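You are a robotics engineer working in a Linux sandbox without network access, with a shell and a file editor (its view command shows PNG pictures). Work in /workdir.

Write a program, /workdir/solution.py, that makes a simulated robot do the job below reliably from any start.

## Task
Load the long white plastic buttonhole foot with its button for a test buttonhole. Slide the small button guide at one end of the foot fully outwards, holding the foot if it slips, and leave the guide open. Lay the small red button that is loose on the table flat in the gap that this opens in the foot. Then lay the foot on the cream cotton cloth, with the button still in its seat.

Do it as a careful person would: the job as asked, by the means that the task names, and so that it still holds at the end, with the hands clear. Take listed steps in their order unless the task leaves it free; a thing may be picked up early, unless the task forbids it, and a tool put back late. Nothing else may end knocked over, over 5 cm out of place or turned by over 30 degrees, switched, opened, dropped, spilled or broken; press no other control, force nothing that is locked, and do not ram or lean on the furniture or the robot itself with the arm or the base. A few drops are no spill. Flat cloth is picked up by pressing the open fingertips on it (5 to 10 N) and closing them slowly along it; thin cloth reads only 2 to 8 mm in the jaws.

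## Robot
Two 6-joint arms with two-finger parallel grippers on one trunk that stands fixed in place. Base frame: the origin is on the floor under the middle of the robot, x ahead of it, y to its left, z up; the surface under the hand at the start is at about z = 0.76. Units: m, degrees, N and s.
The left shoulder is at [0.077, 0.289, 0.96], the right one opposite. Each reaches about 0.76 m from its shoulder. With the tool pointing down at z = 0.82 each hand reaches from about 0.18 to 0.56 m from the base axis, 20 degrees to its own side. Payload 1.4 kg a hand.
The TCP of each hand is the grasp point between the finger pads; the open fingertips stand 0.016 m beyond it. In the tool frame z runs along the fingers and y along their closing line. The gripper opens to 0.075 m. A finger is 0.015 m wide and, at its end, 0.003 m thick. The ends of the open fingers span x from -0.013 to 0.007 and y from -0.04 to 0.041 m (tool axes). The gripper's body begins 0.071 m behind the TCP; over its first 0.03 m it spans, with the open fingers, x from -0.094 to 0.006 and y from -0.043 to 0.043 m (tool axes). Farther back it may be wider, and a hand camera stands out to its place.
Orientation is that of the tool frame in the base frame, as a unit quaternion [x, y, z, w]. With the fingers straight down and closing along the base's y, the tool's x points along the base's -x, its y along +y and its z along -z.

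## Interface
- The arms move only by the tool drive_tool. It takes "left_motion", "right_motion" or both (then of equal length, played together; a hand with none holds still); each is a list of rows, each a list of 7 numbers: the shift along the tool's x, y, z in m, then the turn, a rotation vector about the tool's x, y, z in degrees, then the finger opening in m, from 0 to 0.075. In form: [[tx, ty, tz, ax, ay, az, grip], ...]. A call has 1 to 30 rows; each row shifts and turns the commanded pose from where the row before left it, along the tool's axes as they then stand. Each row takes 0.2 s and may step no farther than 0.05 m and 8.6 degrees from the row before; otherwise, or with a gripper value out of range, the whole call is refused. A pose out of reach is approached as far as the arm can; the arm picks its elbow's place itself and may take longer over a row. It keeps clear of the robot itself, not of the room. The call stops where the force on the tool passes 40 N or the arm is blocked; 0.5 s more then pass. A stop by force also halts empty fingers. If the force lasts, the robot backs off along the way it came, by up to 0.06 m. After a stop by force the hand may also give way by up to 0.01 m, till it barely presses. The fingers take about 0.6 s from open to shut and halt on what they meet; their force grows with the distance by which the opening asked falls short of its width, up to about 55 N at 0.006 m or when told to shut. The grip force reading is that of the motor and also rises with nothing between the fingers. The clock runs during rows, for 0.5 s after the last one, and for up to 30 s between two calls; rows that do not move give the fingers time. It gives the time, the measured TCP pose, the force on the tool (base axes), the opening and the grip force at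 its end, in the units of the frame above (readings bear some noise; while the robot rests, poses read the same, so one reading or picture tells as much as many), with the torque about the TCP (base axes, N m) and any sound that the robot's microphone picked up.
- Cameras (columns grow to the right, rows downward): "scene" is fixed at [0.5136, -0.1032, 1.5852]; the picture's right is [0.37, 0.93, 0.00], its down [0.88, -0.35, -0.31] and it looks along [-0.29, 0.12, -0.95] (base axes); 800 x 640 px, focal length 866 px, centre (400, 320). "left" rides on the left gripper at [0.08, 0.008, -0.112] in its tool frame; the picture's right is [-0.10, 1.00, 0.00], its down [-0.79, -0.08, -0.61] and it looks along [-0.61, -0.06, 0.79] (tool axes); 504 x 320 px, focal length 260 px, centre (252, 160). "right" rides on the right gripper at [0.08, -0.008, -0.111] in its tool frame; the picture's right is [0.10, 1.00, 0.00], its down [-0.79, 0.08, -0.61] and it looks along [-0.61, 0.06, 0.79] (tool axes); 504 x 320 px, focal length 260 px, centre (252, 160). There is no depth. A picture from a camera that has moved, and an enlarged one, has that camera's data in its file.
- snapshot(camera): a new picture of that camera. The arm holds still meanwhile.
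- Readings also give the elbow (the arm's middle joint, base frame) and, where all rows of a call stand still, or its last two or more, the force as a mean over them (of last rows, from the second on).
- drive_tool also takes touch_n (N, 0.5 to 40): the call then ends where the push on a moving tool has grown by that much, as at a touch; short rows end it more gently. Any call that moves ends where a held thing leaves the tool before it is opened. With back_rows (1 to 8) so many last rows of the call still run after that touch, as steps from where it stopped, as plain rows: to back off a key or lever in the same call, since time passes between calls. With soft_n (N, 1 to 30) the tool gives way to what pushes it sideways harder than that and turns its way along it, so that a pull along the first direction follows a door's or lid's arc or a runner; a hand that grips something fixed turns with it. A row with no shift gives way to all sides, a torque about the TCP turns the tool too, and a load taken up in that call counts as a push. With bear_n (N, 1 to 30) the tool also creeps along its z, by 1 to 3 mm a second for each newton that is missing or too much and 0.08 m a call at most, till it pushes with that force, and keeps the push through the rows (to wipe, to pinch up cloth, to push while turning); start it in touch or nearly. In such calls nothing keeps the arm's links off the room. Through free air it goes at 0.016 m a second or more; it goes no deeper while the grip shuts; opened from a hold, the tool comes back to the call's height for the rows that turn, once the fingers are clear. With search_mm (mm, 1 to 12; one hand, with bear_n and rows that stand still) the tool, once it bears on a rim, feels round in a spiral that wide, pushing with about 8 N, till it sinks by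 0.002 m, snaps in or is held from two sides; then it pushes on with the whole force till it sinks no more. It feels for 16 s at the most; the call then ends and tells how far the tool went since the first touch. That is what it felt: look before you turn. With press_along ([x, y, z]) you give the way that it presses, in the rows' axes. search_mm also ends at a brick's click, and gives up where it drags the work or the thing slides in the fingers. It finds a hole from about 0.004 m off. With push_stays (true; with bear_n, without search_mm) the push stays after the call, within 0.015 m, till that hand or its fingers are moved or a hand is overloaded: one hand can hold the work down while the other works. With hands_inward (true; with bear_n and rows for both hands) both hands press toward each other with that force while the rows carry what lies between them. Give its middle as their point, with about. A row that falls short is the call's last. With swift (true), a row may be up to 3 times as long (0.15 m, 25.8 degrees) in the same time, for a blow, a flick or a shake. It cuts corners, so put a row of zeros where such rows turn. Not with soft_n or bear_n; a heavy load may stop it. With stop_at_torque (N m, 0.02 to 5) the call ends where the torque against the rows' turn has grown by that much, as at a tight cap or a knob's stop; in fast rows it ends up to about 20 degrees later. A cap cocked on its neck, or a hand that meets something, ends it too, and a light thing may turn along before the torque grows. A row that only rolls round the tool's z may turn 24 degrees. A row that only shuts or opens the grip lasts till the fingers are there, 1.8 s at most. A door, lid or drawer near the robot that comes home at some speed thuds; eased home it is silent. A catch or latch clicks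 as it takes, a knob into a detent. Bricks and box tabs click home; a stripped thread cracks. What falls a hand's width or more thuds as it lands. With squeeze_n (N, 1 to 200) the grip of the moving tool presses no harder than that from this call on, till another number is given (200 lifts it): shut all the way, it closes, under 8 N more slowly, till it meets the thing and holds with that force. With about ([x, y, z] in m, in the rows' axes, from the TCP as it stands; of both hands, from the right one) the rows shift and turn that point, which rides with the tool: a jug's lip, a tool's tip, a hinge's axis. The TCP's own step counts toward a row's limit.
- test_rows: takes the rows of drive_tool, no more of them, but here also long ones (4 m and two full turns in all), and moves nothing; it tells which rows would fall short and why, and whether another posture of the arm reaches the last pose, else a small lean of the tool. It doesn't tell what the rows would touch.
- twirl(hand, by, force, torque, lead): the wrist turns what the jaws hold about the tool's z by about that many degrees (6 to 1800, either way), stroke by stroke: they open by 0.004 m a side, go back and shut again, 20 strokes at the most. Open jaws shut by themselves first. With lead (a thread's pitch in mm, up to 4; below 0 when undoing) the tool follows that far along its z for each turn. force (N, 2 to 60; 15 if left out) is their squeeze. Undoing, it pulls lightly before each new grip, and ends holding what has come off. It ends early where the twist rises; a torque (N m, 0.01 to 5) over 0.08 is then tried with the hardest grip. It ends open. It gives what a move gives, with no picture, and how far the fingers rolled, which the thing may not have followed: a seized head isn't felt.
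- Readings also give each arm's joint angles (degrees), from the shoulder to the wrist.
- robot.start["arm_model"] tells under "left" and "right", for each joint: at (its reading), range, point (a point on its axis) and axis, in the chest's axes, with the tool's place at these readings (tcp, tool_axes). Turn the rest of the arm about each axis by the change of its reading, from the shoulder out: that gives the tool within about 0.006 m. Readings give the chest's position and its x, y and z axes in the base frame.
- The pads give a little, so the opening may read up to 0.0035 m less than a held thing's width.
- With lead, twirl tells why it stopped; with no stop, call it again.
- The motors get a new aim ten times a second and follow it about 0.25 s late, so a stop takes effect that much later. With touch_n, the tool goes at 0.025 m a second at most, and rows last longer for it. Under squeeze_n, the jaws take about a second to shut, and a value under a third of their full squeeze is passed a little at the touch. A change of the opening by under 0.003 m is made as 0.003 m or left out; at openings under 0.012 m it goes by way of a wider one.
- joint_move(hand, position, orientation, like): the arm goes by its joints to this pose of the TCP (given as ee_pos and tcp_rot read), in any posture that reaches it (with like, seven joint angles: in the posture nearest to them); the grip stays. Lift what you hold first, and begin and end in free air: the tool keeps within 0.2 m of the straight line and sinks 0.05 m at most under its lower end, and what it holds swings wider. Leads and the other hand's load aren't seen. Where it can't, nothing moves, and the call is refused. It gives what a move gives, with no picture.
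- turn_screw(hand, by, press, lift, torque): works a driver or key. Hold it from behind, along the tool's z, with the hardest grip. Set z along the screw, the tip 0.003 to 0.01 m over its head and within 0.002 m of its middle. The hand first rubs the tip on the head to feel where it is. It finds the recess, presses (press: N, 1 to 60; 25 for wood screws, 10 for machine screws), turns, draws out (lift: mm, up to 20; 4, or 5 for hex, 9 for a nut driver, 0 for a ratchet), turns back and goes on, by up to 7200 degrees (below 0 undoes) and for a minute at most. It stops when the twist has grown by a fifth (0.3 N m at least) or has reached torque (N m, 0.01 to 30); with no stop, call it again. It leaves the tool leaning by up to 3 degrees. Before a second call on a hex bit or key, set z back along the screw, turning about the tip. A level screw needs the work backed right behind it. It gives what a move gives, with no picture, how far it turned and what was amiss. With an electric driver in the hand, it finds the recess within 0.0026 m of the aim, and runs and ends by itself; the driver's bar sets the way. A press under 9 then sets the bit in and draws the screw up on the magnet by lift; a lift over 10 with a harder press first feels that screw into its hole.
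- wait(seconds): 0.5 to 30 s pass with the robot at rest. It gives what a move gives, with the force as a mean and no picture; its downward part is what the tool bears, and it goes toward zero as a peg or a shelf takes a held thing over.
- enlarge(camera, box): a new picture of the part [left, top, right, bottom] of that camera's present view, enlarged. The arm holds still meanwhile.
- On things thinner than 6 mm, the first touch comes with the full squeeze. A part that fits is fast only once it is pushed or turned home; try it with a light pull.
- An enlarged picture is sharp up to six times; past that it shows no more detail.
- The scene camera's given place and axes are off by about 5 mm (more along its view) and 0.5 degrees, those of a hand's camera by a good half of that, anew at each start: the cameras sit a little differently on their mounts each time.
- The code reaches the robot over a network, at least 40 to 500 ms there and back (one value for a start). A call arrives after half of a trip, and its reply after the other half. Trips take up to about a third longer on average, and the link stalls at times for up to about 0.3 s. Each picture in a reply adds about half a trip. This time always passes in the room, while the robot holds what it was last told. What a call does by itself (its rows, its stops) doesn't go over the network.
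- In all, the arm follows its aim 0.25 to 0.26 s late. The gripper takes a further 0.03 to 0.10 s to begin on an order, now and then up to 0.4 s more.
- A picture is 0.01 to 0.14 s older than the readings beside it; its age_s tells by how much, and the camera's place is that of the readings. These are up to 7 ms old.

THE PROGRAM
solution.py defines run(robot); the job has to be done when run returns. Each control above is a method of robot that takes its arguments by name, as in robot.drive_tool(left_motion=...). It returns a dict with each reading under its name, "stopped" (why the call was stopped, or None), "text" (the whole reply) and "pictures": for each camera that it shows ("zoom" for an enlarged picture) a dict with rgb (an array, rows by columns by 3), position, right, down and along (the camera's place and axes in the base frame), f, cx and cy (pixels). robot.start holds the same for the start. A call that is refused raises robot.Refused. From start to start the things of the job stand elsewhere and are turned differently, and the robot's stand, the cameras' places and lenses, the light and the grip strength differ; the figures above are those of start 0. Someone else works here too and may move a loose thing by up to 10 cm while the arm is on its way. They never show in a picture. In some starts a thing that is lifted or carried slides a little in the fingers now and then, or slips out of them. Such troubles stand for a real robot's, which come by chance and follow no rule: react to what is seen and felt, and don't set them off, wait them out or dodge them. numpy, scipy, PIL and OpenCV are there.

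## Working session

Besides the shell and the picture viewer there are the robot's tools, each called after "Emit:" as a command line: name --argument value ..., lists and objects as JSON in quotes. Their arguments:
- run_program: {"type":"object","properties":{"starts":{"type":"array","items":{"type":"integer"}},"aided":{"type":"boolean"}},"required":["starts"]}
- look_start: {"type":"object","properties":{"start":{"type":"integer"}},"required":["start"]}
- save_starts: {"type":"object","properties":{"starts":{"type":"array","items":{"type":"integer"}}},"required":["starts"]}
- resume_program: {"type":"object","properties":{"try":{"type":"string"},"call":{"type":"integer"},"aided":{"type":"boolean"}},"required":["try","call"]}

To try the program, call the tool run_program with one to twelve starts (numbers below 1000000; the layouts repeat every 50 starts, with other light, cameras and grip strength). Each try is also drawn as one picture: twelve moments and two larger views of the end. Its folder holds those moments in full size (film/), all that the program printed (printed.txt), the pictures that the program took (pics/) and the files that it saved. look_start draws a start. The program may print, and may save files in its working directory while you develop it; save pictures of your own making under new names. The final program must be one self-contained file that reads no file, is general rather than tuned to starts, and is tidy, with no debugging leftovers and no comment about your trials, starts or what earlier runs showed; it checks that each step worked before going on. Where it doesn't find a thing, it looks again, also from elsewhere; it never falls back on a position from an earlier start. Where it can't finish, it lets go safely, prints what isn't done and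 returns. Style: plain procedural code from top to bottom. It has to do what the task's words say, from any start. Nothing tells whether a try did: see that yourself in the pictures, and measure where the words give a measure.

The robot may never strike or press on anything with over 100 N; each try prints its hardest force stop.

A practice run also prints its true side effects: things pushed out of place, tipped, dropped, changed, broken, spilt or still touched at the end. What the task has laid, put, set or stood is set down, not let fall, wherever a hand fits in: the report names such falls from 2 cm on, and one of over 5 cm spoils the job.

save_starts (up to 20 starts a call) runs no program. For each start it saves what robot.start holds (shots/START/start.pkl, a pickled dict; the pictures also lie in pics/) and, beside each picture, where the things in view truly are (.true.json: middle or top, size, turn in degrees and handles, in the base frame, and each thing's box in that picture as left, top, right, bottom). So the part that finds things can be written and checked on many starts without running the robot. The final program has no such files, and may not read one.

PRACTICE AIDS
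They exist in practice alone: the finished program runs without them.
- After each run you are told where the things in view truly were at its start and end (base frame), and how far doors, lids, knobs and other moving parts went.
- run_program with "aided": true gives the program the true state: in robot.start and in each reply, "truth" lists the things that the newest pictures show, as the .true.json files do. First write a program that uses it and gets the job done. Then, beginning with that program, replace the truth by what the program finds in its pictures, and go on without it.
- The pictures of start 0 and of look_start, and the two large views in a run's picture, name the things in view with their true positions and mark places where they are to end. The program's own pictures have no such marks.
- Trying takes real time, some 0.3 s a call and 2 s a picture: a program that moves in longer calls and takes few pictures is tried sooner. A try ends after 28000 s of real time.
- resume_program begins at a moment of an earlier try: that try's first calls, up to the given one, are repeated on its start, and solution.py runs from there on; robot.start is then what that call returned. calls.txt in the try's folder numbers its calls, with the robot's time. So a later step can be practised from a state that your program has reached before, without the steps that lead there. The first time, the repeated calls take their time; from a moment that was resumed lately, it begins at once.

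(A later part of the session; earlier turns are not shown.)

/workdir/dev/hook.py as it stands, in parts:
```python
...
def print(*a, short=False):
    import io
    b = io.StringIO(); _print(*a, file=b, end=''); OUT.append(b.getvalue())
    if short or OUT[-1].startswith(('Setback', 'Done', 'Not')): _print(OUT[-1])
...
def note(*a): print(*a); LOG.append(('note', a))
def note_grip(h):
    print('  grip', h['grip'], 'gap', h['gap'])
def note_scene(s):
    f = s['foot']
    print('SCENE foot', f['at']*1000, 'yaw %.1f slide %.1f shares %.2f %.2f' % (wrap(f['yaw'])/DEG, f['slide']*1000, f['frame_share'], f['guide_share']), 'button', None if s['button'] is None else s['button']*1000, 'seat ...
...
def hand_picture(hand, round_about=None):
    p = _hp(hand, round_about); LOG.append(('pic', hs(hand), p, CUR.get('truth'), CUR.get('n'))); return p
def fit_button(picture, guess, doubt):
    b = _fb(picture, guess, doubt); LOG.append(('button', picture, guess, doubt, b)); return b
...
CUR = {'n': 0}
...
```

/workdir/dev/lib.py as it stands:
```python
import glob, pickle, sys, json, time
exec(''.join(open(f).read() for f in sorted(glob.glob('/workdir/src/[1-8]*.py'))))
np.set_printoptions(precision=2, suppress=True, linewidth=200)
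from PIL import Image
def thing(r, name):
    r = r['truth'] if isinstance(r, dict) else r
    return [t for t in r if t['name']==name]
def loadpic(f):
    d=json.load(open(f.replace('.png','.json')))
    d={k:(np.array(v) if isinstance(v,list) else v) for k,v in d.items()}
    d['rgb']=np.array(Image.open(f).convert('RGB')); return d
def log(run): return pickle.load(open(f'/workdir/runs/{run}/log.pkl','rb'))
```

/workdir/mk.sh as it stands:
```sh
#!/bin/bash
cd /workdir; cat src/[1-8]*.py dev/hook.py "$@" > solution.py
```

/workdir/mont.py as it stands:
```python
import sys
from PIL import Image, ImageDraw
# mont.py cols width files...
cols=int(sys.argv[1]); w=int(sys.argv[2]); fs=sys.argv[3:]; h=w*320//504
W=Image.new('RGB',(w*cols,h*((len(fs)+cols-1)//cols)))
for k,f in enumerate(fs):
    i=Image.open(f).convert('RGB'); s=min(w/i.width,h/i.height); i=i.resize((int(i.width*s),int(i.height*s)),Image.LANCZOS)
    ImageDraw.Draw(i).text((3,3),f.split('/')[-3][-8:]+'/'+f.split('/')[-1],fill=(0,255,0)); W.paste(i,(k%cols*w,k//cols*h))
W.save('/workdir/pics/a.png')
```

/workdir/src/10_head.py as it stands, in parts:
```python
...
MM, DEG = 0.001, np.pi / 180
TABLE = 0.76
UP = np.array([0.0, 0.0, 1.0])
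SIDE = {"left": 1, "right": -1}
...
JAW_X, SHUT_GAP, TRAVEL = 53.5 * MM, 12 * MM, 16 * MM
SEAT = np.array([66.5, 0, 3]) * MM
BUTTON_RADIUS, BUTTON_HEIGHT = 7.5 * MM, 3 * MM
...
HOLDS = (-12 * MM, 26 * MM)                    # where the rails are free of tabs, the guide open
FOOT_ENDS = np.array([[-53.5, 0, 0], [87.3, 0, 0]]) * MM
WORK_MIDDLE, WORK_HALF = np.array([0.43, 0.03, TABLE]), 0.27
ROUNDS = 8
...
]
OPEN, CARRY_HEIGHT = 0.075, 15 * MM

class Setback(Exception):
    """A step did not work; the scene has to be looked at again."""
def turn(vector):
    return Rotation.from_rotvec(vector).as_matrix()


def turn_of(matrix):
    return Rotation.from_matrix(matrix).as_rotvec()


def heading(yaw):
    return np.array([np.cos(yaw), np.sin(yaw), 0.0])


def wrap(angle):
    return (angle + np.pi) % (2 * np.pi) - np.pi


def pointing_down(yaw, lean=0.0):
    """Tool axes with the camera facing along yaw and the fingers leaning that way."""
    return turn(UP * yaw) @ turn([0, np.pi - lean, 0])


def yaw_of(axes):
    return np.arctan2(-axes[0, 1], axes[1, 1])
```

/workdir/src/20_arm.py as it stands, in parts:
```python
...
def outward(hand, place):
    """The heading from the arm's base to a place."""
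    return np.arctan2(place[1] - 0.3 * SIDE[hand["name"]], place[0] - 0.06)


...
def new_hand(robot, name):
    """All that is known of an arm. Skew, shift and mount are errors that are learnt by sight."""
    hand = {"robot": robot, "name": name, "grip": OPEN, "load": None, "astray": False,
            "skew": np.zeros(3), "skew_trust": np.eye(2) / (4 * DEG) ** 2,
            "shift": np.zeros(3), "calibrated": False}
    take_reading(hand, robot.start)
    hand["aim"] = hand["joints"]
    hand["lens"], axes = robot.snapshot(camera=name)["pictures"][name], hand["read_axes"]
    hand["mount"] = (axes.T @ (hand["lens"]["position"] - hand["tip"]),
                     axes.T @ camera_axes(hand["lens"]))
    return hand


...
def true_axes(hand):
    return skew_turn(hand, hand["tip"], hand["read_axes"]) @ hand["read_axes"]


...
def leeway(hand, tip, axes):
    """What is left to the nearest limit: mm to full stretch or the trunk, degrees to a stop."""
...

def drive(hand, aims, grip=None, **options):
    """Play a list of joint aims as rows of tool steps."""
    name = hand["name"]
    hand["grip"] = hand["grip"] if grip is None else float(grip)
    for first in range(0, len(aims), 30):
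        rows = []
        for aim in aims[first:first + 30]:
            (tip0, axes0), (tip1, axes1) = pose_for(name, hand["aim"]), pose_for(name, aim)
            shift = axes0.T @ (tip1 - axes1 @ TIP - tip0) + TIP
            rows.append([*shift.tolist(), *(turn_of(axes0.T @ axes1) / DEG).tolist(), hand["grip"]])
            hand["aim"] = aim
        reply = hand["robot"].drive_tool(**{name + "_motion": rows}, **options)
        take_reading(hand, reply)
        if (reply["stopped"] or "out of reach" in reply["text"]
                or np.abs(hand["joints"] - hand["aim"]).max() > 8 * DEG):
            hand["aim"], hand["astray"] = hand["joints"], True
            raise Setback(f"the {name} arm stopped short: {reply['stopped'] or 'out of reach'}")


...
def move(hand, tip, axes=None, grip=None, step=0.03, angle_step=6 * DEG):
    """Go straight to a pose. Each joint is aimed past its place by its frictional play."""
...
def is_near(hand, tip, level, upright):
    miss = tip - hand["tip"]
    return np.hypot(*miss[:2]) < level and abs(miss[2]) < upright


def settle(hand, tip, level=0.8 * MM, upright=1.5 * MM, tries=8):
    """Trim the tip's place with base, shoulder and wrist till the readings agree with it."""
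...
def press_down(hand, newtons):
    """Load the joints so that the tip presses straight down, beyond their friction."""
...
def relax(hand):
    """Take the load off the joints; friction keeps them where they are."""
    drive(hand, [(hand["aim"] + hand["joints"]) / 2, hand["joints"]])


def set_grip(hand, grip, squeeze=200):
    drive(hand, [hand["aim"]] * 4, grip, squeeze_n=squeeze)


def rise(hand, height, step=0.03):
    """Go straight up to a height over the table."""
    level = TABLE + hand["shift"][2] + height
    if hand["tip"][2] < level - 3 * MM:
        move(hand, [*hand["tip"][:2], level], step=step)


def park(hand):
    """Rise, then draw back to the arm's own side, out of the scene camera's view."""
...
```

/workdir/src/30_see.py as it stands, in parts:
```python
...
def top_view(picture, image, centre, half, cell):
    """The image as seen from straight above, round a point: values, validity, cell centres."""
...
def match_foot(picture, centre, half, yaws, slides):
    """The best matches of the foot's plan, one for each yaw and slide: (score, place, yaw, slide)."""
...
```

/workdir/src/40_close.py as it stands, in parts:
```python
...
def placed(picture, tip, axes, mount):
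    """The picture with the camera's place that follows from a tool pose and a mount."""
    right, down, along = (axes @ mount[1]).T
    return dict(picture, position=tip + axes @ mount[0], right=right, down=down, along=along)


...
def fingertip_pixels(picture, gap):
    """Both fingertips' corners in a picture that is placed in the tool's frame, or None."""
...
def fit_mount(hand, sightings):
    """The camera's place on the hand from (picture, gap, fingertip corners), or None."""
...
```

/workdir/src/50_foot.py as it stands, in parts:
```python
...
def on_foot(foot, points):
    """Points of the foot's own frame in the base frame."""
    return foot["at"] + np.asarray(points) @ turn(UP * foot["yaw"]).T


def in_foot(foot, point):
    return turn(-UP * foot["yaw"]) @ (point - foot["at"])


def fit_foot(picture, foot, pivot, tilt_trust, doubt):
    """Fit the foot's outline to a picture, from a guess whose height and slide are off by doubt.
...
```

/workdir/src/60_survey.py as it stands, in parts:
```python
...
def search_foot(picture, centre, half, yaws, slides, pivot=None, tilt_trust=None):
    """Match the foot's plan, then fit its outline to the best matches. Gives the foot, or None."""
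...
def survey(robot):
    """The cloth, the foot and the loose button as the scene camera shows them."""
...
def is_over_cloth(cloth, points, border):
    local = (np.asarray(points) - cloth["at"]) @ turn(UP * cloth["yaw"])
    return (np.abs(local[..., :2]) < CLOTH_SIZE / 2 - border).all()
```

```bash
cd /workdir; cat > dev/ts.py <<'E'
exec(open('dev/lib.py').read())
class Fake:
    def __init__(s,p): s.p=p
    def snapshot(s,camera): return {'pictures':{'scene':s.p}}
    def enlarge(s,camera,box):
        p=s.p; l,t,r,b=box; k=p['rgb'].shape[1]/(r-l)
        M=np.array([[k,0,-l*k+(k-1)/2],[0,k,-t*k+(k-1)/2]])
        im=cv2.warpAffine(p['rgb'],M,p['rgb'].shape[1::-1],flags=cv2.INTER_CUBIC)
        return {'pictures':{'zoom':dict(p,rgb=im,f=p['f']*k,cx=(p['cx']-l)*k,cy=(p['cy']-t)*k)}}
lo,hi=int(sys.argv[1]),int(sys.argv[2])
for s in range(lo,hi):
    st=pickle.load(open(f'shots/{s}/start.pkl','rb')); p=st['pictures']['scene']
    p={k:(np.array(v) if isinstance(v,list) else v) for k,v in p.items()}
    tr=json.load(open(f'shots/{s}/pics/000_scene.true.json'))['things']
    ft=thing(tr,'white buttonhole foot'); t0=time.time()
    m=match_foot(p,WORK_MIDDLE,WORK_HALF,np.arange(0,180,6)*DEG,[TRAVEL/2])
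    if not ft: print(s,'foot not in truth', round(m[0][0],2)); continue
    c=np.array(ft[0]['centre'])
    good=[x[0] for x in m if np.linalg.norm((x[1]-c)[:2])<0.04]; other=[x[0] for x in m if np.linalg.norm((x[1]-c)[:2])>=0.04]
    try:
        sc=survey(Fake(p)); f=sc['foot']
        btn=[np.array(b['centre']) for b in thing(tr,'small button')]
        print(s,'score %.2f other %.2f'%(max(good+[0]),max(other+[0])),'d',(f['at']-c)[:2]*1000,'dyaw %.1f slide %.1f sh %.2f %.2f'%(wrap(f['yaw']-(ft[0]['yaw']+90)*DEG)/DEG,f['slide']*1000,f['frame_share'],f['guide_share']),'btn',None if sc['button'] is None else ((sc['button']-btn[0])[:2]*1000),'%.1fs'%(time.time()-t0))
    except Setback as e: print(s,'score %.2f other %.2f'%(max(good+[0]),max(other+[0])),e)
E
(python dev/ts.py 0 20 > /tmp/a.txt &  python dev/ts.py 20 40 > /tmp/b.txt; wait); cat /tmp/a.txt /tmp/b.txt
```

```text
0 score 0.69 other 0.50 d [-11.81  10.52] dyaw 0.3 slide 0.1 sh 0.98 0.87 btn [-8.98 10.27] 4.6s
1 score 0.73 other 0.50 d [ 2.03 -6.07] dyaw 0.6 slide -0.2 sh 0.99 0.87 btn [ 2.3 -5.2] 4.8s
2 score 0.72 other 0.47 d [-6.99  7.27] dyaw 0.1 slide -0.1 sh 0.98 1.00 btn [-4.9   7.99] 4.8s
3 score 0.84 other 0.48 d [-5.33  0.79] dyaw -0.6 slide -0.1 sh 0.93 0.95 btn [-5.25 -2.08] 4.9s
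4 score 0.67 other 0.54 the cloth is not in sight
5 score 0.72 other 0.44 d [ 0.92 -4.56] dyaw 0.3 slide 0.1 sh 0.91 0.94 btn [ 1.63 -2.39] 5.0s
6 score 0.87 other 0.47 d [-2.58  3.23] dyaw 0.8 slide -0.1 sh 1.00 0.98 btn [-4.39  2.66] 5.0s
7 score 0.73 other 0.52 d [-1.54 -1.46] dyaw 0.5 slide 0.0 sh 0.95 0.85 btn [ 0.49 -0.22] 4.9s
8 score 0.79 other 0.62 d [ 1.78 -0.47] dyaw -0.5 slide -0.3 sh 0.98 0.96 btn [1.13 0.94] 4.9s
9 score 0.77 other 0.52 d [10.84  6.05] dyaw 0.6 slide -1.8 sh 0.94 0.76 btn [9.49 4.23] 4.9s
10 score 0.72 other 0.50 d [-1.52 -1.64] dyaw -0.8 slide -1.5 sh 0.98 0.78 btn [ 0.93 -3.13] 4.9s
11 score 0.69 other 0.44 d [ -5.54 -10.41] dyaw 0.2 slide 0.0 sh 0.99 1.00 btn [-3.65 -9.  ] 4.9s
12 score 0.82 other 0.54 d [-2.51  1.04] dyaw -0.3 slide 0.1 sh 0.91 0.91 btn [-4.78  0.66] 4.7s
13 score 0.81 other 0.46 d [0.52 1.56] dyaw 0.7 slide -0.1 sh 1.00 0.99 btn [-1.7 -0.3] 4.1s
14 score 0.69 other 0.55 d [1.8  6.04] dyaw 0.3 slide -0.4 sh 0.99 0.97 btn [3.01 6.82] 4.5s
15 score 0.81 other 0.48 d [ 9.28 -2.45] dyaw -0.3 slide -0.2 sh 0.99 0.92 btn [ 7.36 -1.43] 4.4s
16 score 0.57 other 0.49 d [0.11 0.86] dyaw -0.0 slide -0.1 sh 0.74 0.98 btn [1.12 1.  ] 4.4s
17 score 0.81 other 0.52 d [0.88 7.08] dyaw -0.5 slide -0.4 sh 0.99 0.92 btn [-1.08  6.79] 4.2s
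18 score 0.81 other 0.44 d [-5.76  0.49] dyaw -0.2 slide -1.3 sh 0.97 0.80 btn [-7.   0.7] 4.6s
19 score 0.72 other 0.43 d [ 2.69 -5.27] dyaw 1.0 slide 0.1 sh 1.00 0.97 btn [ 0.94 -2.92] 4.6s
20 score 0.73 other 0.49 d [-4.   -3.05] dyaw -0.9 slide -0.3 sh 0.99 0.98 btn [-0.99 -3.85] 4.6s
21 score 0.68 other 0.45 d [2.22 4.81] dyaw -0.5 slide -0.2 sh 0.97 0.97 btn [3.1  7.38] 4.7s
22 score 0.71 other 0.48 d [-4.23 -1.85] dyaw 0.1 slide -1.3 sh 0.94 0.90 btn [-3.36 -2.34] 4.8s
23 score 0.67 other 0.60 d [-5.8   1.52] dyaw 0.2 slide -0.1 sh 0.97 0.98 btn [-6.25  0.3 ] 4.8s
24 score 0.70 other 0.46 d [-10.81  -2.71] dyaw -0.5 slide -0.3 sh 0.97 0.94 btn [-9.83 -1.02] 4.8s
25 score 0.71 other 0.46 d [0.27 5.74] dyaw -0.2 slide -0.1 sh 0.99 0.88 btn [0.92 4.29] 4.8s
26 score 0.70 other 0.46 d [-12.75   3.47] dyaw 0.2 slide 0.2 sh 0.99 0.94 btn [-11.85   4.23] 4.8s
27 score 0.82 other 0.45 d [9.31 2.38] dyaw 0.7 slide 0.0 sh 0.99 0.95 btn [9.1 3.4] 4.9s
28 score 0.87 other 0.45 d [ 0.4  -1.93] dyaw 0.7 slide -0.5 sh 0.98 0.99 btn [-0.6 -2.6] 4.8s
29 score 0.74 other 0.49 d [4.69 0.58] dyaw 0.1 slide 0.3 sh 0.68 0.88 btn [2.75 0.05] 4.8s
30 score 0.68 other 0.45 d [2.47 0.54] dyaw -0.6 slide -0.5 sh 0.97 0.91 btn [ 4.73 -0.24] 4.7s
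31 score 0.82 other 0.49 d [5.16 0.07] dyaw -0.1 slide -0.2 sh 1.00 0.99 btn [3.87 1.39] 4.9s
32 score 0.71 other 0.51 d [-7.51  2.43] dyaw -0.4 slide 0.0 sh 0.97 0.99 btn [-4.33  2.61] 4.4s
33 score 0.87 other 0.44 d [-2.78 -2.77] dyaw 0.1 slide -0.1 sh 0.99 0.99 btn [-1.94 -1.42] 4.2s
34 score 0.70 other 0.64 d [-4.6   1.12] dyaw -0.4 slide -0.2 sh 0.98 0.98 btn [-2.56  0.2 ] 4.5s
35 score 0.86 other 0.44 d [ 4.51 -4.84] dyaw 0.3 slide -0.3 sh 0.97 0.97 btn [ 4.75 -6.56] 4.0s
36 score 0.85 other 0.47 d [-4.73  3.64] dyaw -0.4 slide -0.6 sh 0.98 0.93 btn [-4.99  3.96] 4.0s
37 score 0.71 other 0.46 d [-0.24  5.81] dyaw 0.5 slide -0.2 sh 0.99 0.84 btn [1.03 6.09] 4.1s
38 score 0.83 other 0.60 d [6.12 9.76] dyaw 0.6 slide -0.3 sh 0.93 0.84 btn [ 4.4  11.12] 4.6s
39 score 0.69 other 0.43 d [-3.67  6.52] dyaw -0.3 slide -0.8 sh 0.96 0.88 btn [-4.01  4.01] 4.5s
```

```bash
cd /workdir; python mont.py 3 560 shots/39/pics/000_scene.png shots/4/pics/000_scene.png shots/16/pics/000_scene.png shots/29/pics/000_scene.png shots/19/pics/000_scene.png shots/8/pics/000_scene.png
```

```text
(no output)
```

View /workdir/pics/a.png

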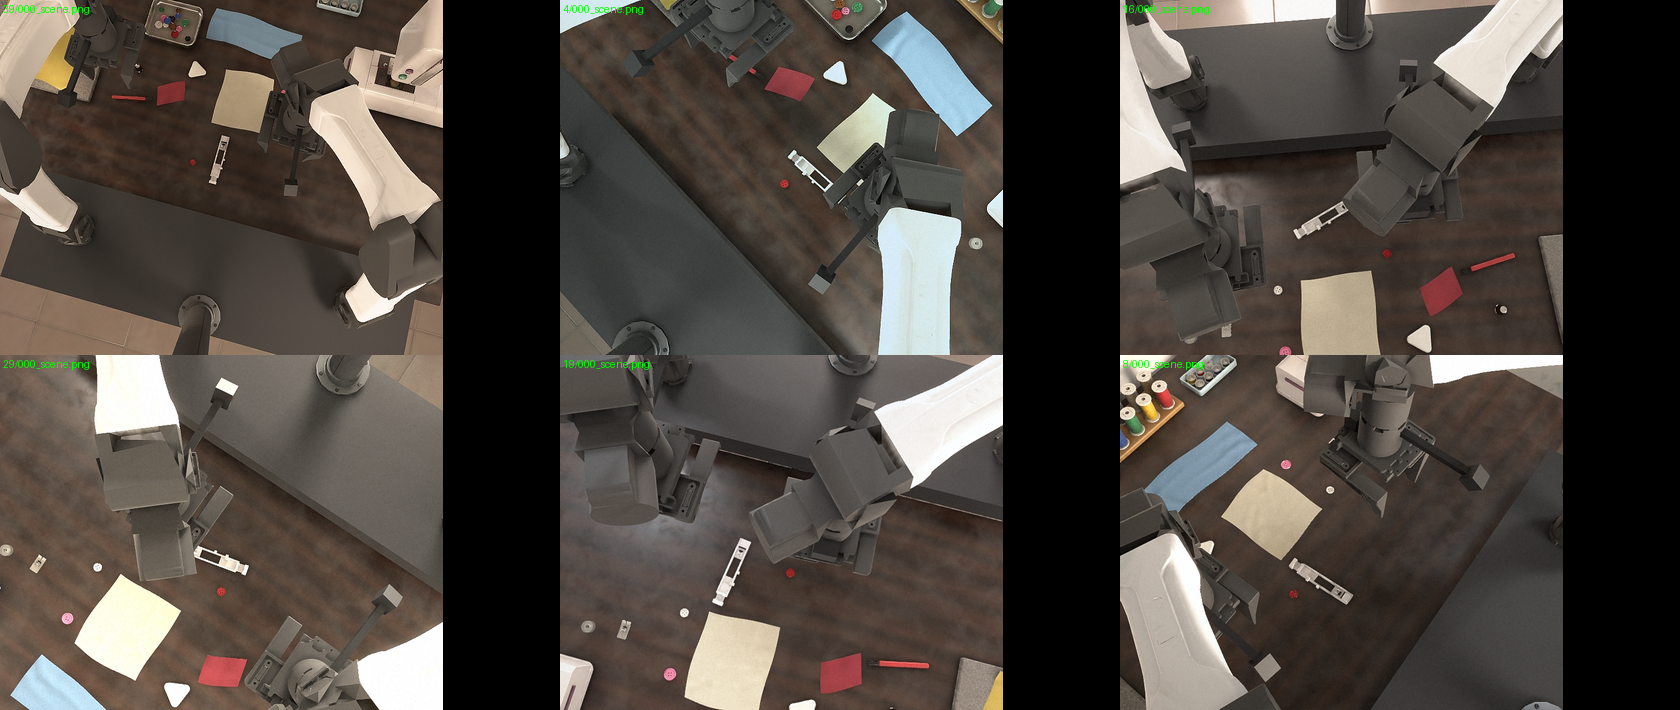

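```bash
cd /workdir; cat > src/70_steps.py <<'E'
# ---------------------------------------------------------------- bringing a hand to things

def pose_cost(hand, tip, yaw, lean):
    """How awkward it is to work at a place in this way; infinite where it is out of reach."""
    room = min(leeway(hand, tip + UP * height, pointing_down(yaw, lean)) for height in (0, 0.02))
    if room < hand["margin"]:
        return np.inf
    return lean / DEG + 12 * np.exp(-room / 10) - 3 * np.cos(yaw - outward(hand, tip))


def best_pose(hand, tip, yaws, most_lean):
    """The (cost, yaw, lean) of the least awkward way to work at a place."""
    return min((pose_cost(hand, tip, yaw, lean), yaw, lean)
               for yaw in yaws for lean in np.arange(0, most_lean + 1, 5) * DEG)


def angle_between(axes, other):
    return np.linalg.norm(turn_of(axes.T @ other))


def travel(hand, tip, axes, grip=OPEN):
    """Take the empty hand to a pose by way of free air."""
    if np.linalg.norm((tip - hand["tip"])[:2]) > 0.04:
        rise(hand, 0.05)
        move(hand, [*tip[:2], max(tip[2], TABLE + hand["shift"][2] + 0.05)], axes, grip)
    if (not is_near(hand, tip, 2 * MM, 2 * MM) or hand["grip"] != grip
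            or angle_between(axes, true_axes(hand)) > 2 * DEG):
        move(hand, tip, axes, grip)


def watch(hand, place, height, ahead, turn_by=0.0, grip=OPEN):
    """Hold the hand over a place, so that it shows that many radians ahead of the fingers' line."""
    yaw = outward(hand, place) + turn_by
    for lean in np.arange(0, 46, 5) * DEG:
        axes = pointing_down(yaw, lean)
        tip = place + height * (UP - np.tan(lean + ahead) * heading(yaw))
        if leeway(hand, tip, axes) > hand["margin"] + 3:
            travel(hand, tip, axes, grip)
            return True
    return False


def calibrate(hand, cloth):
    """Find where the camera really sits, from the dark fingertips against the light cloth."""
    for offset in np.array([[0, 0, 0], [-25, 20, 0], [-25, -20, 0], [20, 0, 0]]) * MM:
        place = cloth["at"] + offset - 0.012 * heading(outward(hand, cloth["at"]))
        if hand["calibrated"] or not watch(hand, place, 0.035, 32 * DEG, grip=0.038):
            continue
        sightings = []
        for grip in (0.038, 0.016):
            set_grip(hand, grip)
            in_tool = placed(hand["lens"], np.zeros(3), np.eye(3), hand["mount"])
            zoom = enlarge(hand["robot"], hand["name"], in_tool,
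                           [[0.006, -0.036, 0], [0.006, 0.036, 0]], 8)
            pixels = fingertip_pixels(placed(zoom, np.zeros(3), np.eye(3), hand["mount"]), hand["gap"])
            sightings.append((zoom, hand["gap"], pixels))
        mount = all(pixels is not None for *_, pixels in sightings) and fit_mount(hand, sightings)
        if mount:
            hand["mount"], hand["calibrated"] = mount, True
    if not hand["calibrated"]:
        raise Setback(f"the {hand['name']} fingertips do not show against the cloth")


def look_at_foot(hand, foot, from_above=False):
    """The foot as this hand's camera shows it now.

    Seen whole from above, its lying level also tells the skew of the hand's readings.
    """
    picture, base = hand_picture(hand), turn(UP * hand["joints"][0])
    trust = base[:2, :2] @ hand["skew_trust"] @ base[:2, :2].T
    seen = None if from_above else fit_foot(picture, foot, hand["tip"], 4 * trust, 1 * MM)
    if seen is None or seen["frame_share"] < 0.65:
        seen = search_foot(picture, foot["at"], 0.035, foot["yaw"] + np.arange(-15, 16, 3) * DEG,
                           [foot["slide"]], hand["tip"], trust)
    if seen is None:
        raise Setback("the foot is no longer where it was")
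    if from_above:
        hand["skew"] = hand["skew"] - base.T @ seen["tilt"]
        hand["skew_trust"] = base[:2, :2].T @ seen["tilt_trust"] @ base[:2, :2]
    return seen


def find_foot(hand, scene):
    """Look at the foot from two sides; this also tells how the hand's readings are shifted."""
    calibrate(hand, scene["cloth"])
    foot = dict(scene["foot"], at=scene["foot"]["at"] + hand["shift"])
    looks = 0
    for turn_by in np.array([-40, 40, 0]) * DEG:
        if looks < 2 and watch(hand, on_foot(foot, [0.012, 0, 0]), 0.06, -10 * DEG, turn_by):
            foot, looks = look_at_foot(hand, foot, from_above=True), looks + 1
    if not looks:
        raise out_of_reach(hand, "the foot")
    shift = foot["at"] - scene["foot"]["at"]
    hand["shift"] = shift if np.linalg.norm(shift) < 0.03 else np.r_[hand["shift"][:2], shift[2]]
    return foot


def hover(hand, foot, spot, turn_by, lean, grip):
    """Bring the tip to a spot of the foot's frame by sight. Gives the foot as last seen."""
    for _ in range(5):
        tip, axes = on_foot(foot, spot), pointing_down(foot["yaw"] + turn_by, lean)
        if leeway(hand, tip, axes) < -3:
            raise out_of_reach(hand, "the foot")
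        if not is_near(hand, tip, 4 * MM, 4 * MM) or angle_between(axes, true_axes(hand)) > 2 * DEG:
            move(hand, tip, axes, grip, step=0.012)
        settle(hand, tip)
        foot = look_at_foot(hand, foot)
        axes = pointing_down(foot["yaw"] + turn_by, lean)
        if (is_near(hand, on_foot(foot, spot), 1.3 * MM, 2.5 * MM)
                and angle_between(axes, true_axes(hand)) < 3 * DEG):
            return foot
    raise Setback("the hand does not come to rest over the foot")


def touch_down(hand, tip, newtons):
    """Lower the tip to where it should touch, and press lightly till it sinks no more."""
    move(hand, tip - 1 * MM * UP, step=3 * MM)
    for _ in range(4):
        level = hand["tip"][2]
        press_down(hand, newtons)
        note("  sank", (level - hand["tip"][2]) * 1000)
        if level - hand["tip"][2] < 1 * MM:
            break


def pinch(hand, width, squeeze):
    """Close the fingers on a thing of about that width, and note where it was taken from."""
    set_grip(hand, 0.0, squeeze)
    note_grip(hand)
    if not -4.5 * MM < hand["gap"] - width < 1.5 * MM:
        set_grip(hand, width + 0.015)
        raise Setback("the fingers closed on nothing, or on the wrong thing")
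    hand["taken_from"] = (hand["tip"], true_axes(hand))


def carry(hand, tip, axes):
    """Take what the hand holds to a pose, slowly, and check that it is still there."""
    gap = hand["gap"]
    move(hand, tip, axes, step=8 * MM, angle_step=4 * DEG)
    if hand["gap"] < gap - 3 * MM:
        raise Setback("what was held has slipped out of the fingers")


def release(hand):
    """Open the fingers gently from a thing that rests, and rise."""
    gap, hand["taken_from"] = hand["gap"], None
    relax(hand)
    set_grip(hand, gap + 5 * MM, squeeze=15)
    set_grip(hand, gap + 14 * MM)
    rise(hand, 0.03, step=5 * MM)


def let_go(hand):
    """Put back whatever the hand still holds, and rise."""
    taken_from, hand["taken_from"] = hand["taken_from"], None
    if taken_from and hand["gap"] > 8 * MM:
        tip, axes = taken_from
        rise(hand, CARRY_HEIGHT, step=4 * MM)
        carry(hand, tip + CARRY_HEIGHT * UP, axes)
        touch_down(hand, tip, 1.5)
        release(hand)
    rise(hand, 0.03, step=8 * MM)


# ---------------------------------------------------------------- opening the guide

def gap_middle(foot):
    return np.array([JAW_X + (SHUT_GAP + foot["slide"]) / 2, 0, SEAT[2]])


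def opening_pose(hand, foot):
    yaws = foot["yaw"] + np.array([90, -90]) * DEG
    return best_pose(hand, on_foot(foot, gap_middle(foot)), yaws, 15)


def open_guide(hand, scene):
    """Spread the fingertips in the gap: one holds the fixed jaw, the other slides the guide out."""
    foot = find_foot(hand, scene)
    cost, yaw, lean = opening_pose(hand, foot)
    if cost == np.inf:
        raise out_of_reach(hand, "the guide")
    turn_by, spot = yaw - foot["yaw"], gap_middle(foot) + 6 * MM * np.sin(lean) * UP
    travel(hand, on_foot(foot, spot + 0.027 * UP), pointing_down(yaw, lean), 0.0)
    foot = look_at_foot(hand, foot)
    for _ in range(4):
        foot = hover(hand, foot, spot + 11 * MM * UP, turn_by, lean, 0.0)
        touch_down(hand, on_foot(foot, spot), 1.5)
        foot = look_at_foot(hand, foot)
        miss = in_foot(foot, hand["tip"]) - spot
        note("in gap", miss * 1000)
        if (np.abs(miss[:2]) < 3 * MM).all() and miss[2] < 2.5 * MM:
            break
        move(hand, hand["tip"] + 11 * MM * UP, step=4 * MM)
    else:
        raise Setback("the fingertips do not get into the gap")
    relax(hand)
    for grip in (0.008, 0.013, 0.017, 0.021, 0.024):
        set_grip(hand, grip)
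        note_grip(hand)
    set_grip(hand, 0.014)
    rise(hand, 0.03, step=5 * MM)


# ---------------------------------------------------------------- seating the button

def support_of(foot, button):
    """The height of what the button lies on: the table, or the foot's tongue or rails."""
    x, y, _ = in_foot(foot, button)
    if abs(y) > 9 * MM or not FOOT_ENDS[0, 0] < x < FOOT_ENDS[1, 0]:
        return 0.0
    return 3.5 * MM if x > JAW_X + 6 * MM else 5.2 * MM


def picking_pose(hand, foot, button):
    """The best of the poses in which open fingers come down round the button clear of the foot."""
    fingers = np.array(list(itertools.product((-7, 0, 7), (-21, -13, 13, 21), [0]))) * MM

    def clearance(yaw):
        local = in_foot(foot, button + fingers @ turn(UP * yaw).T)
        return min((np.abs(local[:, :2] - [0.017, 0.002]) - [0.071, 0.012]).max(1).min(), 5 * MM)

    yaws = foot["yaw"] + np.arange(0, 360, 15) * DEG
    best = max(map(clearance, yaws))
    return best_pose(hand, button, [yaw for yaw in yaws if clearance(yaw) > best - 1 * MM], 20)


def seating_pose(hand, foot):
    return best_pose(hand, on_foot(foot, SEAT), [foot["yaw"], foot["yaw"] + np.pi], 25)


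def look_at_button(hand, guess, doubt):
    button = fit_button(hand_picture(hand, guess), guess, doubt)
    if button is None:
        raise Setback("the button is no longer where it was")
    return button


def pick_button(hand, foot, guess):
    """Pinch the button by its rim. Gives the middle of its underside in the tool's frame."""
    cost, yaw, lean = picking_pose(hand, foot, guess)
    if cost == np.inf:
        raise out_of_reach(hand, "the button")
    axes, support = pointing_down(yaw, lean), support_of(foot, guess) * UP
    travel(hand, guess + 0.03 * UP + 0.02 * heading(yaw), axes, 0.034)
    button = fit_button(hand_picture(hand), guess + support, 2 * MM)
    if button is None or np.linalg.norm(button - guess) > 0.03:
        raise Setback("the button is no longer where it was")
    # A leaning fingertip is lowest at its rear corner, so that corner has to meet the rim.
    offset = min(lean / (15 * DEG), 1) * 3 * MM * heading(yaw) + 6 * MM * np.sin(lean) * UP
    for _ in range(5):
        above = button + offset + 10 * MM * UP
        move(hand, above, axes, step=0.01)
        settle(hand, above, 1 * MM, 2.5 * MM)
        button = look_at_button(hand, button, 1.5 * MM)
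        if not is_near(hand, button + offset + 10 * MM * UP, 2.5 * MM, 5 * MM):
            continue
        touch_down(hand, button + offset - support, 3)
        button = look_at_button(hand, np.r_[button[:2], (hand["tip"] - offset + support)[2]], 0.3 * MM)
        miss = turn(-UP * yaw) @ (hand["tip"] - button - offset)
        note("at button", miss * 1000)
        if (np.abs(miss[:2]) < [2.5 * MM, 5 * MM]).all():
            break
        move(hand, hand["tip"] + 10 * MM * UP, step=4 * MM)
    else:
        raise Setback("the fingertips do not get round the button")
    if support.any():
        above = hand["tip"] + support
        move(hand, above, step=2 * MM)
        settle(hand, above, 1 * MM, 0.5 * MM)
    pinch(hand, 2 * BUTTON_RADIUS, 15)
    return true_axes(hand).T @ (button - hand["tip"]) * [1, 0, 1]


def held_button(hand, under):
    """Where the held button's underside is now in the tool's frame, as far as it can be seen."""
    if hand["gap"] < 9 * MM:
        raise Setback("the button has slipped out of the fingers")
    axes = true_axes(hand)
    guess = hand["tip"] + axes @ under
    button = fit_button(hand_picture(hand, guess), guess, 0.2 * MM)
    note("held", None if button is None else axes.T @ (button - hand["tip"]) * 1000, hand["gap"])
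    if button is None or np.linalg.norm(button - guess) > 8 * MM:
        return under
    return np.array([axes[:, 0] @ (button - hand["tip"]), 0, under[2]])


def seat_button(hand, scene):
    """Take the loose button to the open gap and set it down there."""
    foot = find_foot(hand, scene)
    cost, yaw, lean = seating_pose(hand, foot)
    if cost == np.inf:
        raise out_of_reach(hand, "the seat")
    under, turn_by = pick_button(hand, foot, scene["button"] + hand["shift"]), yaw - foot["yaw"]
    move(hand, hand["tip"] + CARRY_HEIGHT * UP, step=4 * MM)
    carry(hand, on_foot(foot, SEAT * [1, 1, 0] + CARRY_HEIGHT * UP), pointing_down(yaw, lean))
    foot = look_at_foot(hand, foot)
    seat = SEAT + BUTTON_RADIUS * np.sin(lean) * UP / 2
    for _ in range(5):
        under = held_button(hand, under)
        spot = seat - pointing_down(turn_by, lean) @ under
        foot = hover(hand, foot, spot + 11 * MM * UP, turn_by, lean, 0.0)
        touch_down(hand, on_foot(foot, spot), 1.5)
        foot, under = look_at_foot(hand, foot), held_button(hand, under)
        miss = in_foot(foot, hand["tip"] + true_axes(hand) @ under) - seat
        note("at seat", miss * 1000)
        if (np.abs(miss[:2]) < [3.5 * MM, 2 * MM]).all() and miss[2] < 3.5 * MM:
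            return release(hand)
        move(hand, hand["tip"] + 11 * MM * UP, step=4 * MM)
    raise Setback("the button does not get into its seat")


# ---------------------------------------------------------------- carrying the foot

def carrying_pose(hand, foot, goals):
    """The (cost, lean, hold on the rails, turn of the hand, index of the goal) that suit best."""
    options = []
    for lean, hold, turn_by in itertools.product(np.arange(0, 36, 5) * DEG, HOLDS, (0, np.pi)):
        costs = [pose_cost(hand, on_foot(pose, [hold, 0, 0]), pose["yaw"] + turn_by, lean) / 2
                 for pose in (foot, *goals)]
        options += [(costs[0] + cost + 2 * abs(wrap(goal["yaw"] - foot["yaw"])) + 100 * abs(hold - 0.017),
                     lean, hold, turn_by, index)
                    for index, (goal, cost) in enumerate(zip(goals, costs[1:]))]
    return min(options)


def carry_foot(hand, scene, goals):
    """Grip the foot across its rails, carry it low and level, and set it down at one of the goals."""
    foot = find_foot(hand, scene)
    goals = [shifted(hand, goal) for goal in goals]
    cost, lean, hold, turn_by, index = carrying_pose(hand, foot, goals)
    if cost == np.inf:
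        raise out_of_reach(hand, "the foot's goal")
    note("carry", lean / DEG, hold, turn_by, index)
    goal, spot = goals[index], np.array([hold, 0, 6 * MM * np.sin(lean)])
    travel(hand, on_foot(foot, spot + 0.03 * UP), pointing_down(foot["yaw"] + turn_by, lean), 0.042)
    foot = look_at_foot(hand, foot)
    for _ in range(3):
        foot = hover(hand, foot, spot + 13 * MM * UP, turn_by, lean, 0.042)
        touch_down(hand, on_foot(foot, spot), 2)
        foot = look_at_foot(hand, foot)
        miss = in_foot(foot, hand["tip"]) - spot
        note("at rails", miss * 1000)
        if (np.abs(miss[:2]) < [4 * MM, 3 * MM]).all() and miss[2] < 3.5 * MM:
            break
        move(hand, hand["tip"] + 13 * MM * UP, step=4 * MM)
    else:
        raise Setback("the fingertips do not get round the rails")
    for grip in (0.032, 0.026):
        set_grip(hand, grip)
    pinch(hand, FOOT_WIDTH, 20)
    spot, axes = spot + miss * [1, 0, 0], true_axes(hand)
    axes = turn(UP * (goal["yaw"] + turn_by - yaw_of(axes))) @ axes
    move(hand, hand["tip"] + CARRY_HEIGHT * UP, step=3 * MM)
    note_look(hand)
    carry(hand, on_foot(goal, spot + CARRY_HEIGHT * UP), axes)
    note_look(hand)
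    touch_down(hand, on_foot(goal, spot), 2)
    note_look(hand)
    release(hand)
    note_look(hand)


def cloth_goals(cloth):
    """The open foot's places in the middle of the cloth, along its diagonals."""
    yaws = cloth["yaw"] + np.array([40, 140, 220, 320]) * DEG
    return [{"at": cloth["at"] - FOOT_ENDS.mean(0)[0] * heading(yaw), "yaw": yaw} for yaw in yaws]


def handier_goals(hands, scene):
    """Bare places on the table near the foot where a hand gets at its guide and its seat with ease."""
    foot, picture = scene["foot"], scene["picture"]
    view, valid, grid = top_view(picture, picture["rgb"][..., 0], WORK_MIDDLE, WORK_HALF, 3 * MM)
    taken = grid[~valid | (view > cv2.medianBlur(np.uint8(view), 99) + 40.0)]
    taken = taken[distance_from(foot, taken) > 8 * MM]
    goals = []
    for x, y, yaw in itertools.product((0.32, 0.35, 0.38), np.arange(-0.1, 0.21, 0.05),
                                       np.arange(0, 360, 30) * DEG):
        goal = dict(foot, at=np.array([x, y, TABLE]), yaw=yaw)
        if distance_from(goal, taken).min() > 0.025:
            cost = min(loading_cost(hand, dict(scene, foot=goal)) for hand in hands)
            goals.append((cost + 50 * np.linalg.norm(goal["at"] - foot["at"]), goal))
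    goals = [goal for cost, goal in sorted(goals, key=lambda pair: pair[0])[:6] if cost < np.inf]
    if not goals:
        raise Setback("no hand reaches both the button and a bare place for the foot")
    return goals


E
cat > src/80_run.py <<'E'
# ---------------------------------------------------------------- the job

def shifted(hand, thing):
    """A thing that the scene camera has seen, at the place where this hand's readings have it."""
    return dict(thing, at=thing["at"] + hand["shift"])


def is_open(foot):
    return foot["slide"] > TRAVEL - 1 * MM


def loading_cost(hand, scene):
    """How awkward the next step of loading the foot is for this hand."""
    foot = shifted(hand, scene["foot"])
    if not is_open(foot):
        return opening_pose(hand, foot)[0] - 4 * hand["calibrated"]
    return (picking_pose(hand, foot, scene["button"] + hand["shift"])[0]
            + seating_pose(hand, foot)[0] / 2 - 4 * hand["calibrated"])


def move_foot(hands, scene, goals):
    costs = [carrying_pose(hand, shifted(hand, scene["foot"]), [shifted(hand, goal) for goal in goals])[0]
             - 4 * hand["calibrated"] for hand in hands]
    if min(costs) == np.inf:
        raise Setback("no hand reaches both the foot and its goal")
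    carry_foot(hands[np.argmin(costs)], scene, goals)


def run(robot):
    hands = [new_hand(robot, name) for name in SIDE]
    laid = False
    for _ in range(ROUNDS):
        try:
            for hand in hands:
                let_go(hand)
                park(hand)
            scene = survey(robot)
            foot = scene["foot"]
            note_scene(scene)
            if is_open(foot) and scene["seated"]:
                if laid and is_over_cloth(scene["cloth"], on_foot(foot, FOOT_ENDS), -0.005):
                    print("Done.")
                    return
                move_foot(hands, scene, cloth_goals(scene["cloth"]))
                laid = True
                continue
            laid = False
            if is_open(foot) and scene["button"] is None:
                raise Setback("the button is not in sight")
            hand = min(hands, key=lambda hand: loading_cost(hand, scene))
            if loading_cost(hand, scene) == np.inf:
                move_foot(hands, scene, handier_goals(hands, scene))
            elif is_open(foot):
                seat_button(hand, scene)
            else:
                open_guide(hand, scene)
        except (Setback, robot.Refused) as trouble:
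            print("Setback:", trouble)


E
python - <<'E'
s=open('src/10_head.py').read()
s=s.replace("OPEN, CARRY_HEIGHT = 0.075, 15 * MM","OPEN, CARRY_HEIGHT = 0.075, 17 * MM")
s=s.replace("FOOT_ENDS = np.array([[-53.5, 0, 0], [87.3, 0, 0]]) * MM","FOOT_ENDS, FOOT_WIDTH = np.array([[-53.5, 0, 0], [87.5, 0, 0]]) * MM, 20.8 * MM")
open('src/10_head.py','w').write(s)
s=open('src/20_arm.py').read()
s=s.replace('"load": None, "astray": False,','"taken_from": None, "astray": False, "margin": 2,')
s=s.replace('''def drive(hand,''','''def out_of_reach(hand, what):
    """The setback of a place that was too far; the hand keeps farther from its limits hereafter."""
    hand["margin"] += 3
    return Setback(f"{what} lies out of the {hand['name']} hand's reach")


def drive(hand,''')
s=s.replace('''            raise Setback(f"the {name} arm stopped short: {reply['stopped'] or 'out of reach'}")''','''            if reply["stopped"]:
                raise Setback(f"the {name} arm stopped: {reply['stopped']}")
            raise out_of_reach(hand, "a pose")''')
open('src/20_arm.py','w').write(s)
s=open('src/50_foot.py').read()
s=s.replace('''def in_foot(foot, point):
    return turn(-UP * foot["yaw"]) @ (point - foot["at"])
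''','''def in_foot(foot, points):
    return (points - foot["at"]) @ turn(UP * foot["yaw"])


def distance_from(foot, points):
    """How far each point lies outside the plan of the open foot."""
    return (np.abs(in_foot(foot, points)[:, :2] - [0.017, 0.002]) - [0.071, 0.012]).max(1)
''')
open('src/50_foot.py','w').write(s)
s=open('src/70_steps.py').read()
s=s.replace('''        local = in_foot(foot, button + fingers @ turn(UP * yaw).T)
        return min((np.abs(local[:, :2] - [0.017, 0.002]) - [0.071, 0.012]).max(1).min(), 5 * MM)
''','''        return min(distance_from(foot, button + fingers @ turn(UP * yaw).T).min(), 5 * MM)
''')
open('src/70_steps.py','w').write(s)
s=open('dev/hook.py').read()
s=s.replace("def note_scene(s):","def note_look(h): hand_picture(h); print('  pic', CUR['n'], 'tip', h['tip']*1000, 'gap', h['gap'])\ndef note_scene(s):")
open('dev/hook.py','w').write(s)
E
./mk.sh; python -c "import solution"
```

```text
(no output)
```

Emit:
run_program --starts '[18,4]' --aided true

```text
start 18: the program ran to its end; ended at 355 s after 205 calls; force stops 0; side effects: none; picture: runs/015_start18/film.png
truly, at the start (base frame, m): button guide plate middle [0.308, 0.02, 0.763], slid to 0.012 (shut 0.012, open 0.028); small button middle [0.413, 0.074, 0.761], turned -134.0 degrees; button seat top [0.304, 0.029, 0.763], turned 32.0 degrees; white buttonhole foot middle [0.337, -0.027, 0.764], turned 32.0 degrees; cotton sample piece middle [0.52, -0.018, 0.76], its own corners [[0.441, 0.047, 0.761], [0.447, -0.081, 0.76], [0.594, -0.08, 0.761], [0.588, 0.047, 0.76]], 100% lying open; lint brush middle [0.449, 0.258, 0.763], turned -78.0 degrees; cloth offcut middle [0.489, 0.167, 0.761], its own corners [[0.448, 0.193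, 0.76], [0.48, 0.13, 0.76], [0.529, 0.142, 0.76], [0.497, 0.205, 0.76]], 100% lying open; thimble middle [0.53, 0.265, 0.771], turned -90.0 degrees; buttonhole foot carriage middle [0.352, -0.048, 0.762], slid to -0.0 (shut 0.0, open 0.034); tailors chalk middle [0.569, 0.122, 0.763], turned -64.0 degrees; large button middle [0.644, 0.201, 0.765], turned -55.0 degrees; small button middle [0.641, 0.165, 0.765], turned -11.0 degrees; small button middle [0.46, -0.122, 0.761], turned -27.0 degrees; large button middle [0.659, 0.249, 0.765], turned -22.0 degrees; small button middle [0.663, 0.231, 0.765], turned -25.0 degrees; small button middle [0.661, 0.194, 0.765], turned -51.0 degrees
truly, at the end (base frame, m): button guide plate middle [0.48, 0.024, 0.766], slid to 0.0218 (shut 0.012, open 0.028); button seat top [0.48, 0.025, 0.766], turned 46.0 degrees; white buttonhole foot middle [0.526, -0.021, 0.766], turned 46.0 degrees; cotton sample piece middle [0.515, -0.01, 0.761], its own corners [[0.442, 0.057, 0.761], [0.44, -0.069, 0.76], [0.586, -0.075, 0.762], [0.586, 0.053, 0.76]], 100% lying open; buttonhole foot carriage middle [0.546, -0.038, 0.763], slid to -0.0 (shut 0.0, open 0.034); tailors chalk middle [0.569, 0.122, 0.763], turned -64.0 degrees; cloth offcut middle [0.489, 0.167, 0.761], its own corners [[0.448, 0.193, 0.76], [0.48, 0.13, 0.76], [0.529, 0.142, 0.76], [0.497, 0.205, 0.76]], 100% lying open; small button middle [0.46, -0.122, 0.761], turned -27.0 degrees; large button middle [0.565, -0.115, 0.761], turned -77.0 degrees; small button middle [0.641, 0.165, 0.765], turned -11.0 degrees; lint brush middle [0.449, 0.258, 0.763], turned -78.0 degrees; shirt placket strip middle [0.697, 0.0, 0.761], its own corners [[0.642, -0.117, 0.76],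 [0.732, -0.123, 0.76], [0.746, 0.115, 0.762], [0.657, 0.12, 0.763]], 100% lying open; thimble middle [0.53, 0.265, 0.771], turned -90.0 degrees; large button middle [0.644, 0.201, 0.765], turned -55.0 degrees; small button middle [0.661, 0.194, 0.765], turned -51.0 degrees; zigzag presser foot middle [0.514, -0.215, 0.763], turned -90.0 degrees
truly, parts that move: button guide plate slides from 12 (shut) to 28 (open) mm: 12 at the start, 12 to 28 on the way, 21.8 at the end; buttonhole foot carriage slides from 0 (shut) to 34 (open) mm: -0 at the start, -0.1 to 0.1 on the way, -0 at the end; reverse key slides from 0 (shut) to 3 (open) mm: -0 at the start, -0 to -0 on the way, -0 at the end; start and stop key slides from 0 (shut) to 3 (open) mm: -0 at the start, -0 to -0 on the way, -0 at the end; accessory tray slides from 0 (shut) to 100 (open) mm: 0 at the start, 0 to 0 on the way, 0 at the end; bobbin cover latch slides from 0 (shut) to 3 (open) mm: -0 at the start, -0 to -0 on the way, -0 at the end
Setback: the fingers closed on nothing, or on the wrong thing
Setback: the foot is no longer where it was
Setback: the foot is no longer where it was
Setback: the foot is no longer where it was
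Setback: the foot is no longer where it was

start 4: the program ran to its end; ended at 325 s after 206 calls; force stops 0; side effects: none; picture: runs/015_start4/film.png
truly, at the start (base frame, m): button guide plate middle [0.349, 0.054, 0.763], slid to 0.012 (shut 0.012, open 0.028); small button middle [0.302, 0.039, 0.761], turned 158.0 degrees; button seat top [0.349, 0.065, 0.763], turned 4.0 degrees; white buttonhole foot middle [0.352, -0.001, 0.764], turned 4.0 degrees; cotton sample piece middle [0.47, -0.018, 0.76], its own corners [[0.391, 0.047, 0.761], [0.397, -0.081, 0.76], [0.544, -0.08, 0.761], [0.538, 0.047, 0.76]], 100% lying open; buttonhole foot carriage middle [0.356, -0.026, 0.762], slid to -0.0 (shut 0.0, open 0.034); small button middle [0.41, -0.122, 0.761], turned -27.0 degrees; lint brush middle [0.399, 0.258, 0.763], turned -78.0 degrees; zigzag presser foot middle [0.464, -0.215, 0.763], turned -90.0 degrees; large button middle [0.515, -0.115, 0.761], turned -77.0 degrees; cloth offcut middle [0.439, 0.168, 0.761], its own corners [[0.398, 0.193, 0.76], [0.43, 0.13, 0.76], [0.479, 0.142, 0.76], [0.447, 0.205, 0.76]], 100% lying open; thimble middle [0.48, 0.265, 0.771], turned -90.0 degrees; spare bobbin middle [0.475, -0.275, 0.766], turned -52.0 degrees; tailors chalk middle [0.519, 0.122, 0.763], turned -64.0 degrees; large button middle [0.594, 0.201, 0.765], turned -55.0 degrees; small button middle [0.591, 0.165, 0.765], turned -11.0 degrees
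truly, at the end (base frame, m): button guide plate middle [0.51, 0.018, 0.764], slid to 0.0278 (shut 0.012, open 0.028); small button middle [0.506, 0.015, 0.765], turned 74.0 degrees; button seat top [0.506, 0.014, 0.764], turned -47.0 degrees; white buttonhole foot middle [0.457, -0.029, 0.765], turned -47.0 degrees; cotton sample piece middle [0.47, -0.018, 0.76], its own corners [[0.392, 0.047, 0.761], [0.397, -0.081, 0.76], [0.544, -0.08, 0.761], [0.539, 0.047, 0.76]], 100% lying open; lint brush middle [0.399, 0.258, 0.763], turned -78.0 degrees; thimble middle [0.48, 0.265, 0.771], turned -90.0 degrees; spare bobbin middle [0.475, -0.275, 0.766], turned -52.0 degrees; creased cotton piece middle [0.478, 0.531, 0.773], its own corners [[0.373, 0.663, 0.774], [0.367, 0.42, 0.783], [0.567, 0.406, 0.774], [0.577, 0.649, 0.773]], 100% lying open; zigzag presser foot middle [0.464, -0.215, 0.763], turned -90.0 degrees; pressing board middle [0.475, 0.535, 0.766], turned -90.0 degrees; bobbin cover middle [0.573, -0.351, 0.847], turned -90.0 degrees; cloth offcut middle [0.439, 0.168, 0.761], its own corners [[0.398, 0.193, 0.76], [0.43, 0.13, 0.76], [0.479, 0.142, 0.76], [0.447, 0.205, 0.76]], 100% lying open; sewing machine middle [0.592, -0.42, 0.937], turned -90.0 degrees; accessory tray middle [0.571, -0.296, 0.812], slid to 0.0 (shut 0.0, open 0.1); small button middle [0.41, -0.122, 0.761], turned -27.0 degrees
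truly, parts that move: button guide plate slides from 12 (shut) to 28 (open) mm: 12 at the start, 12 to 28 on the way, 27.8 at the end; buttonhole foot carriage slides from 0 (shut) to 34 (open) mm: -0 at the start, -0.1 to 0.1 on the way, 0 at the end; bobbin cover latch slides from 0 (shut) to 3 (open) mm: -0 at the start, -0 to -0 on the way, -0 at the end; needle bar slides from 0 (shut) to 30 (open) mm: 0 at the start, 0 to 0 on the way, 0 at the end; accessory tray slides from 0 (shut) to 100 (open) mm: 0 at the start, 0 to 0 on the way, 0 at the end
Setback: the hand does not come to rest over the foot
Setback: the foot is not in sight
Setback: the foot is not in sight
Setback: the foot is not in sight
Setback: the foot is not in sight
```

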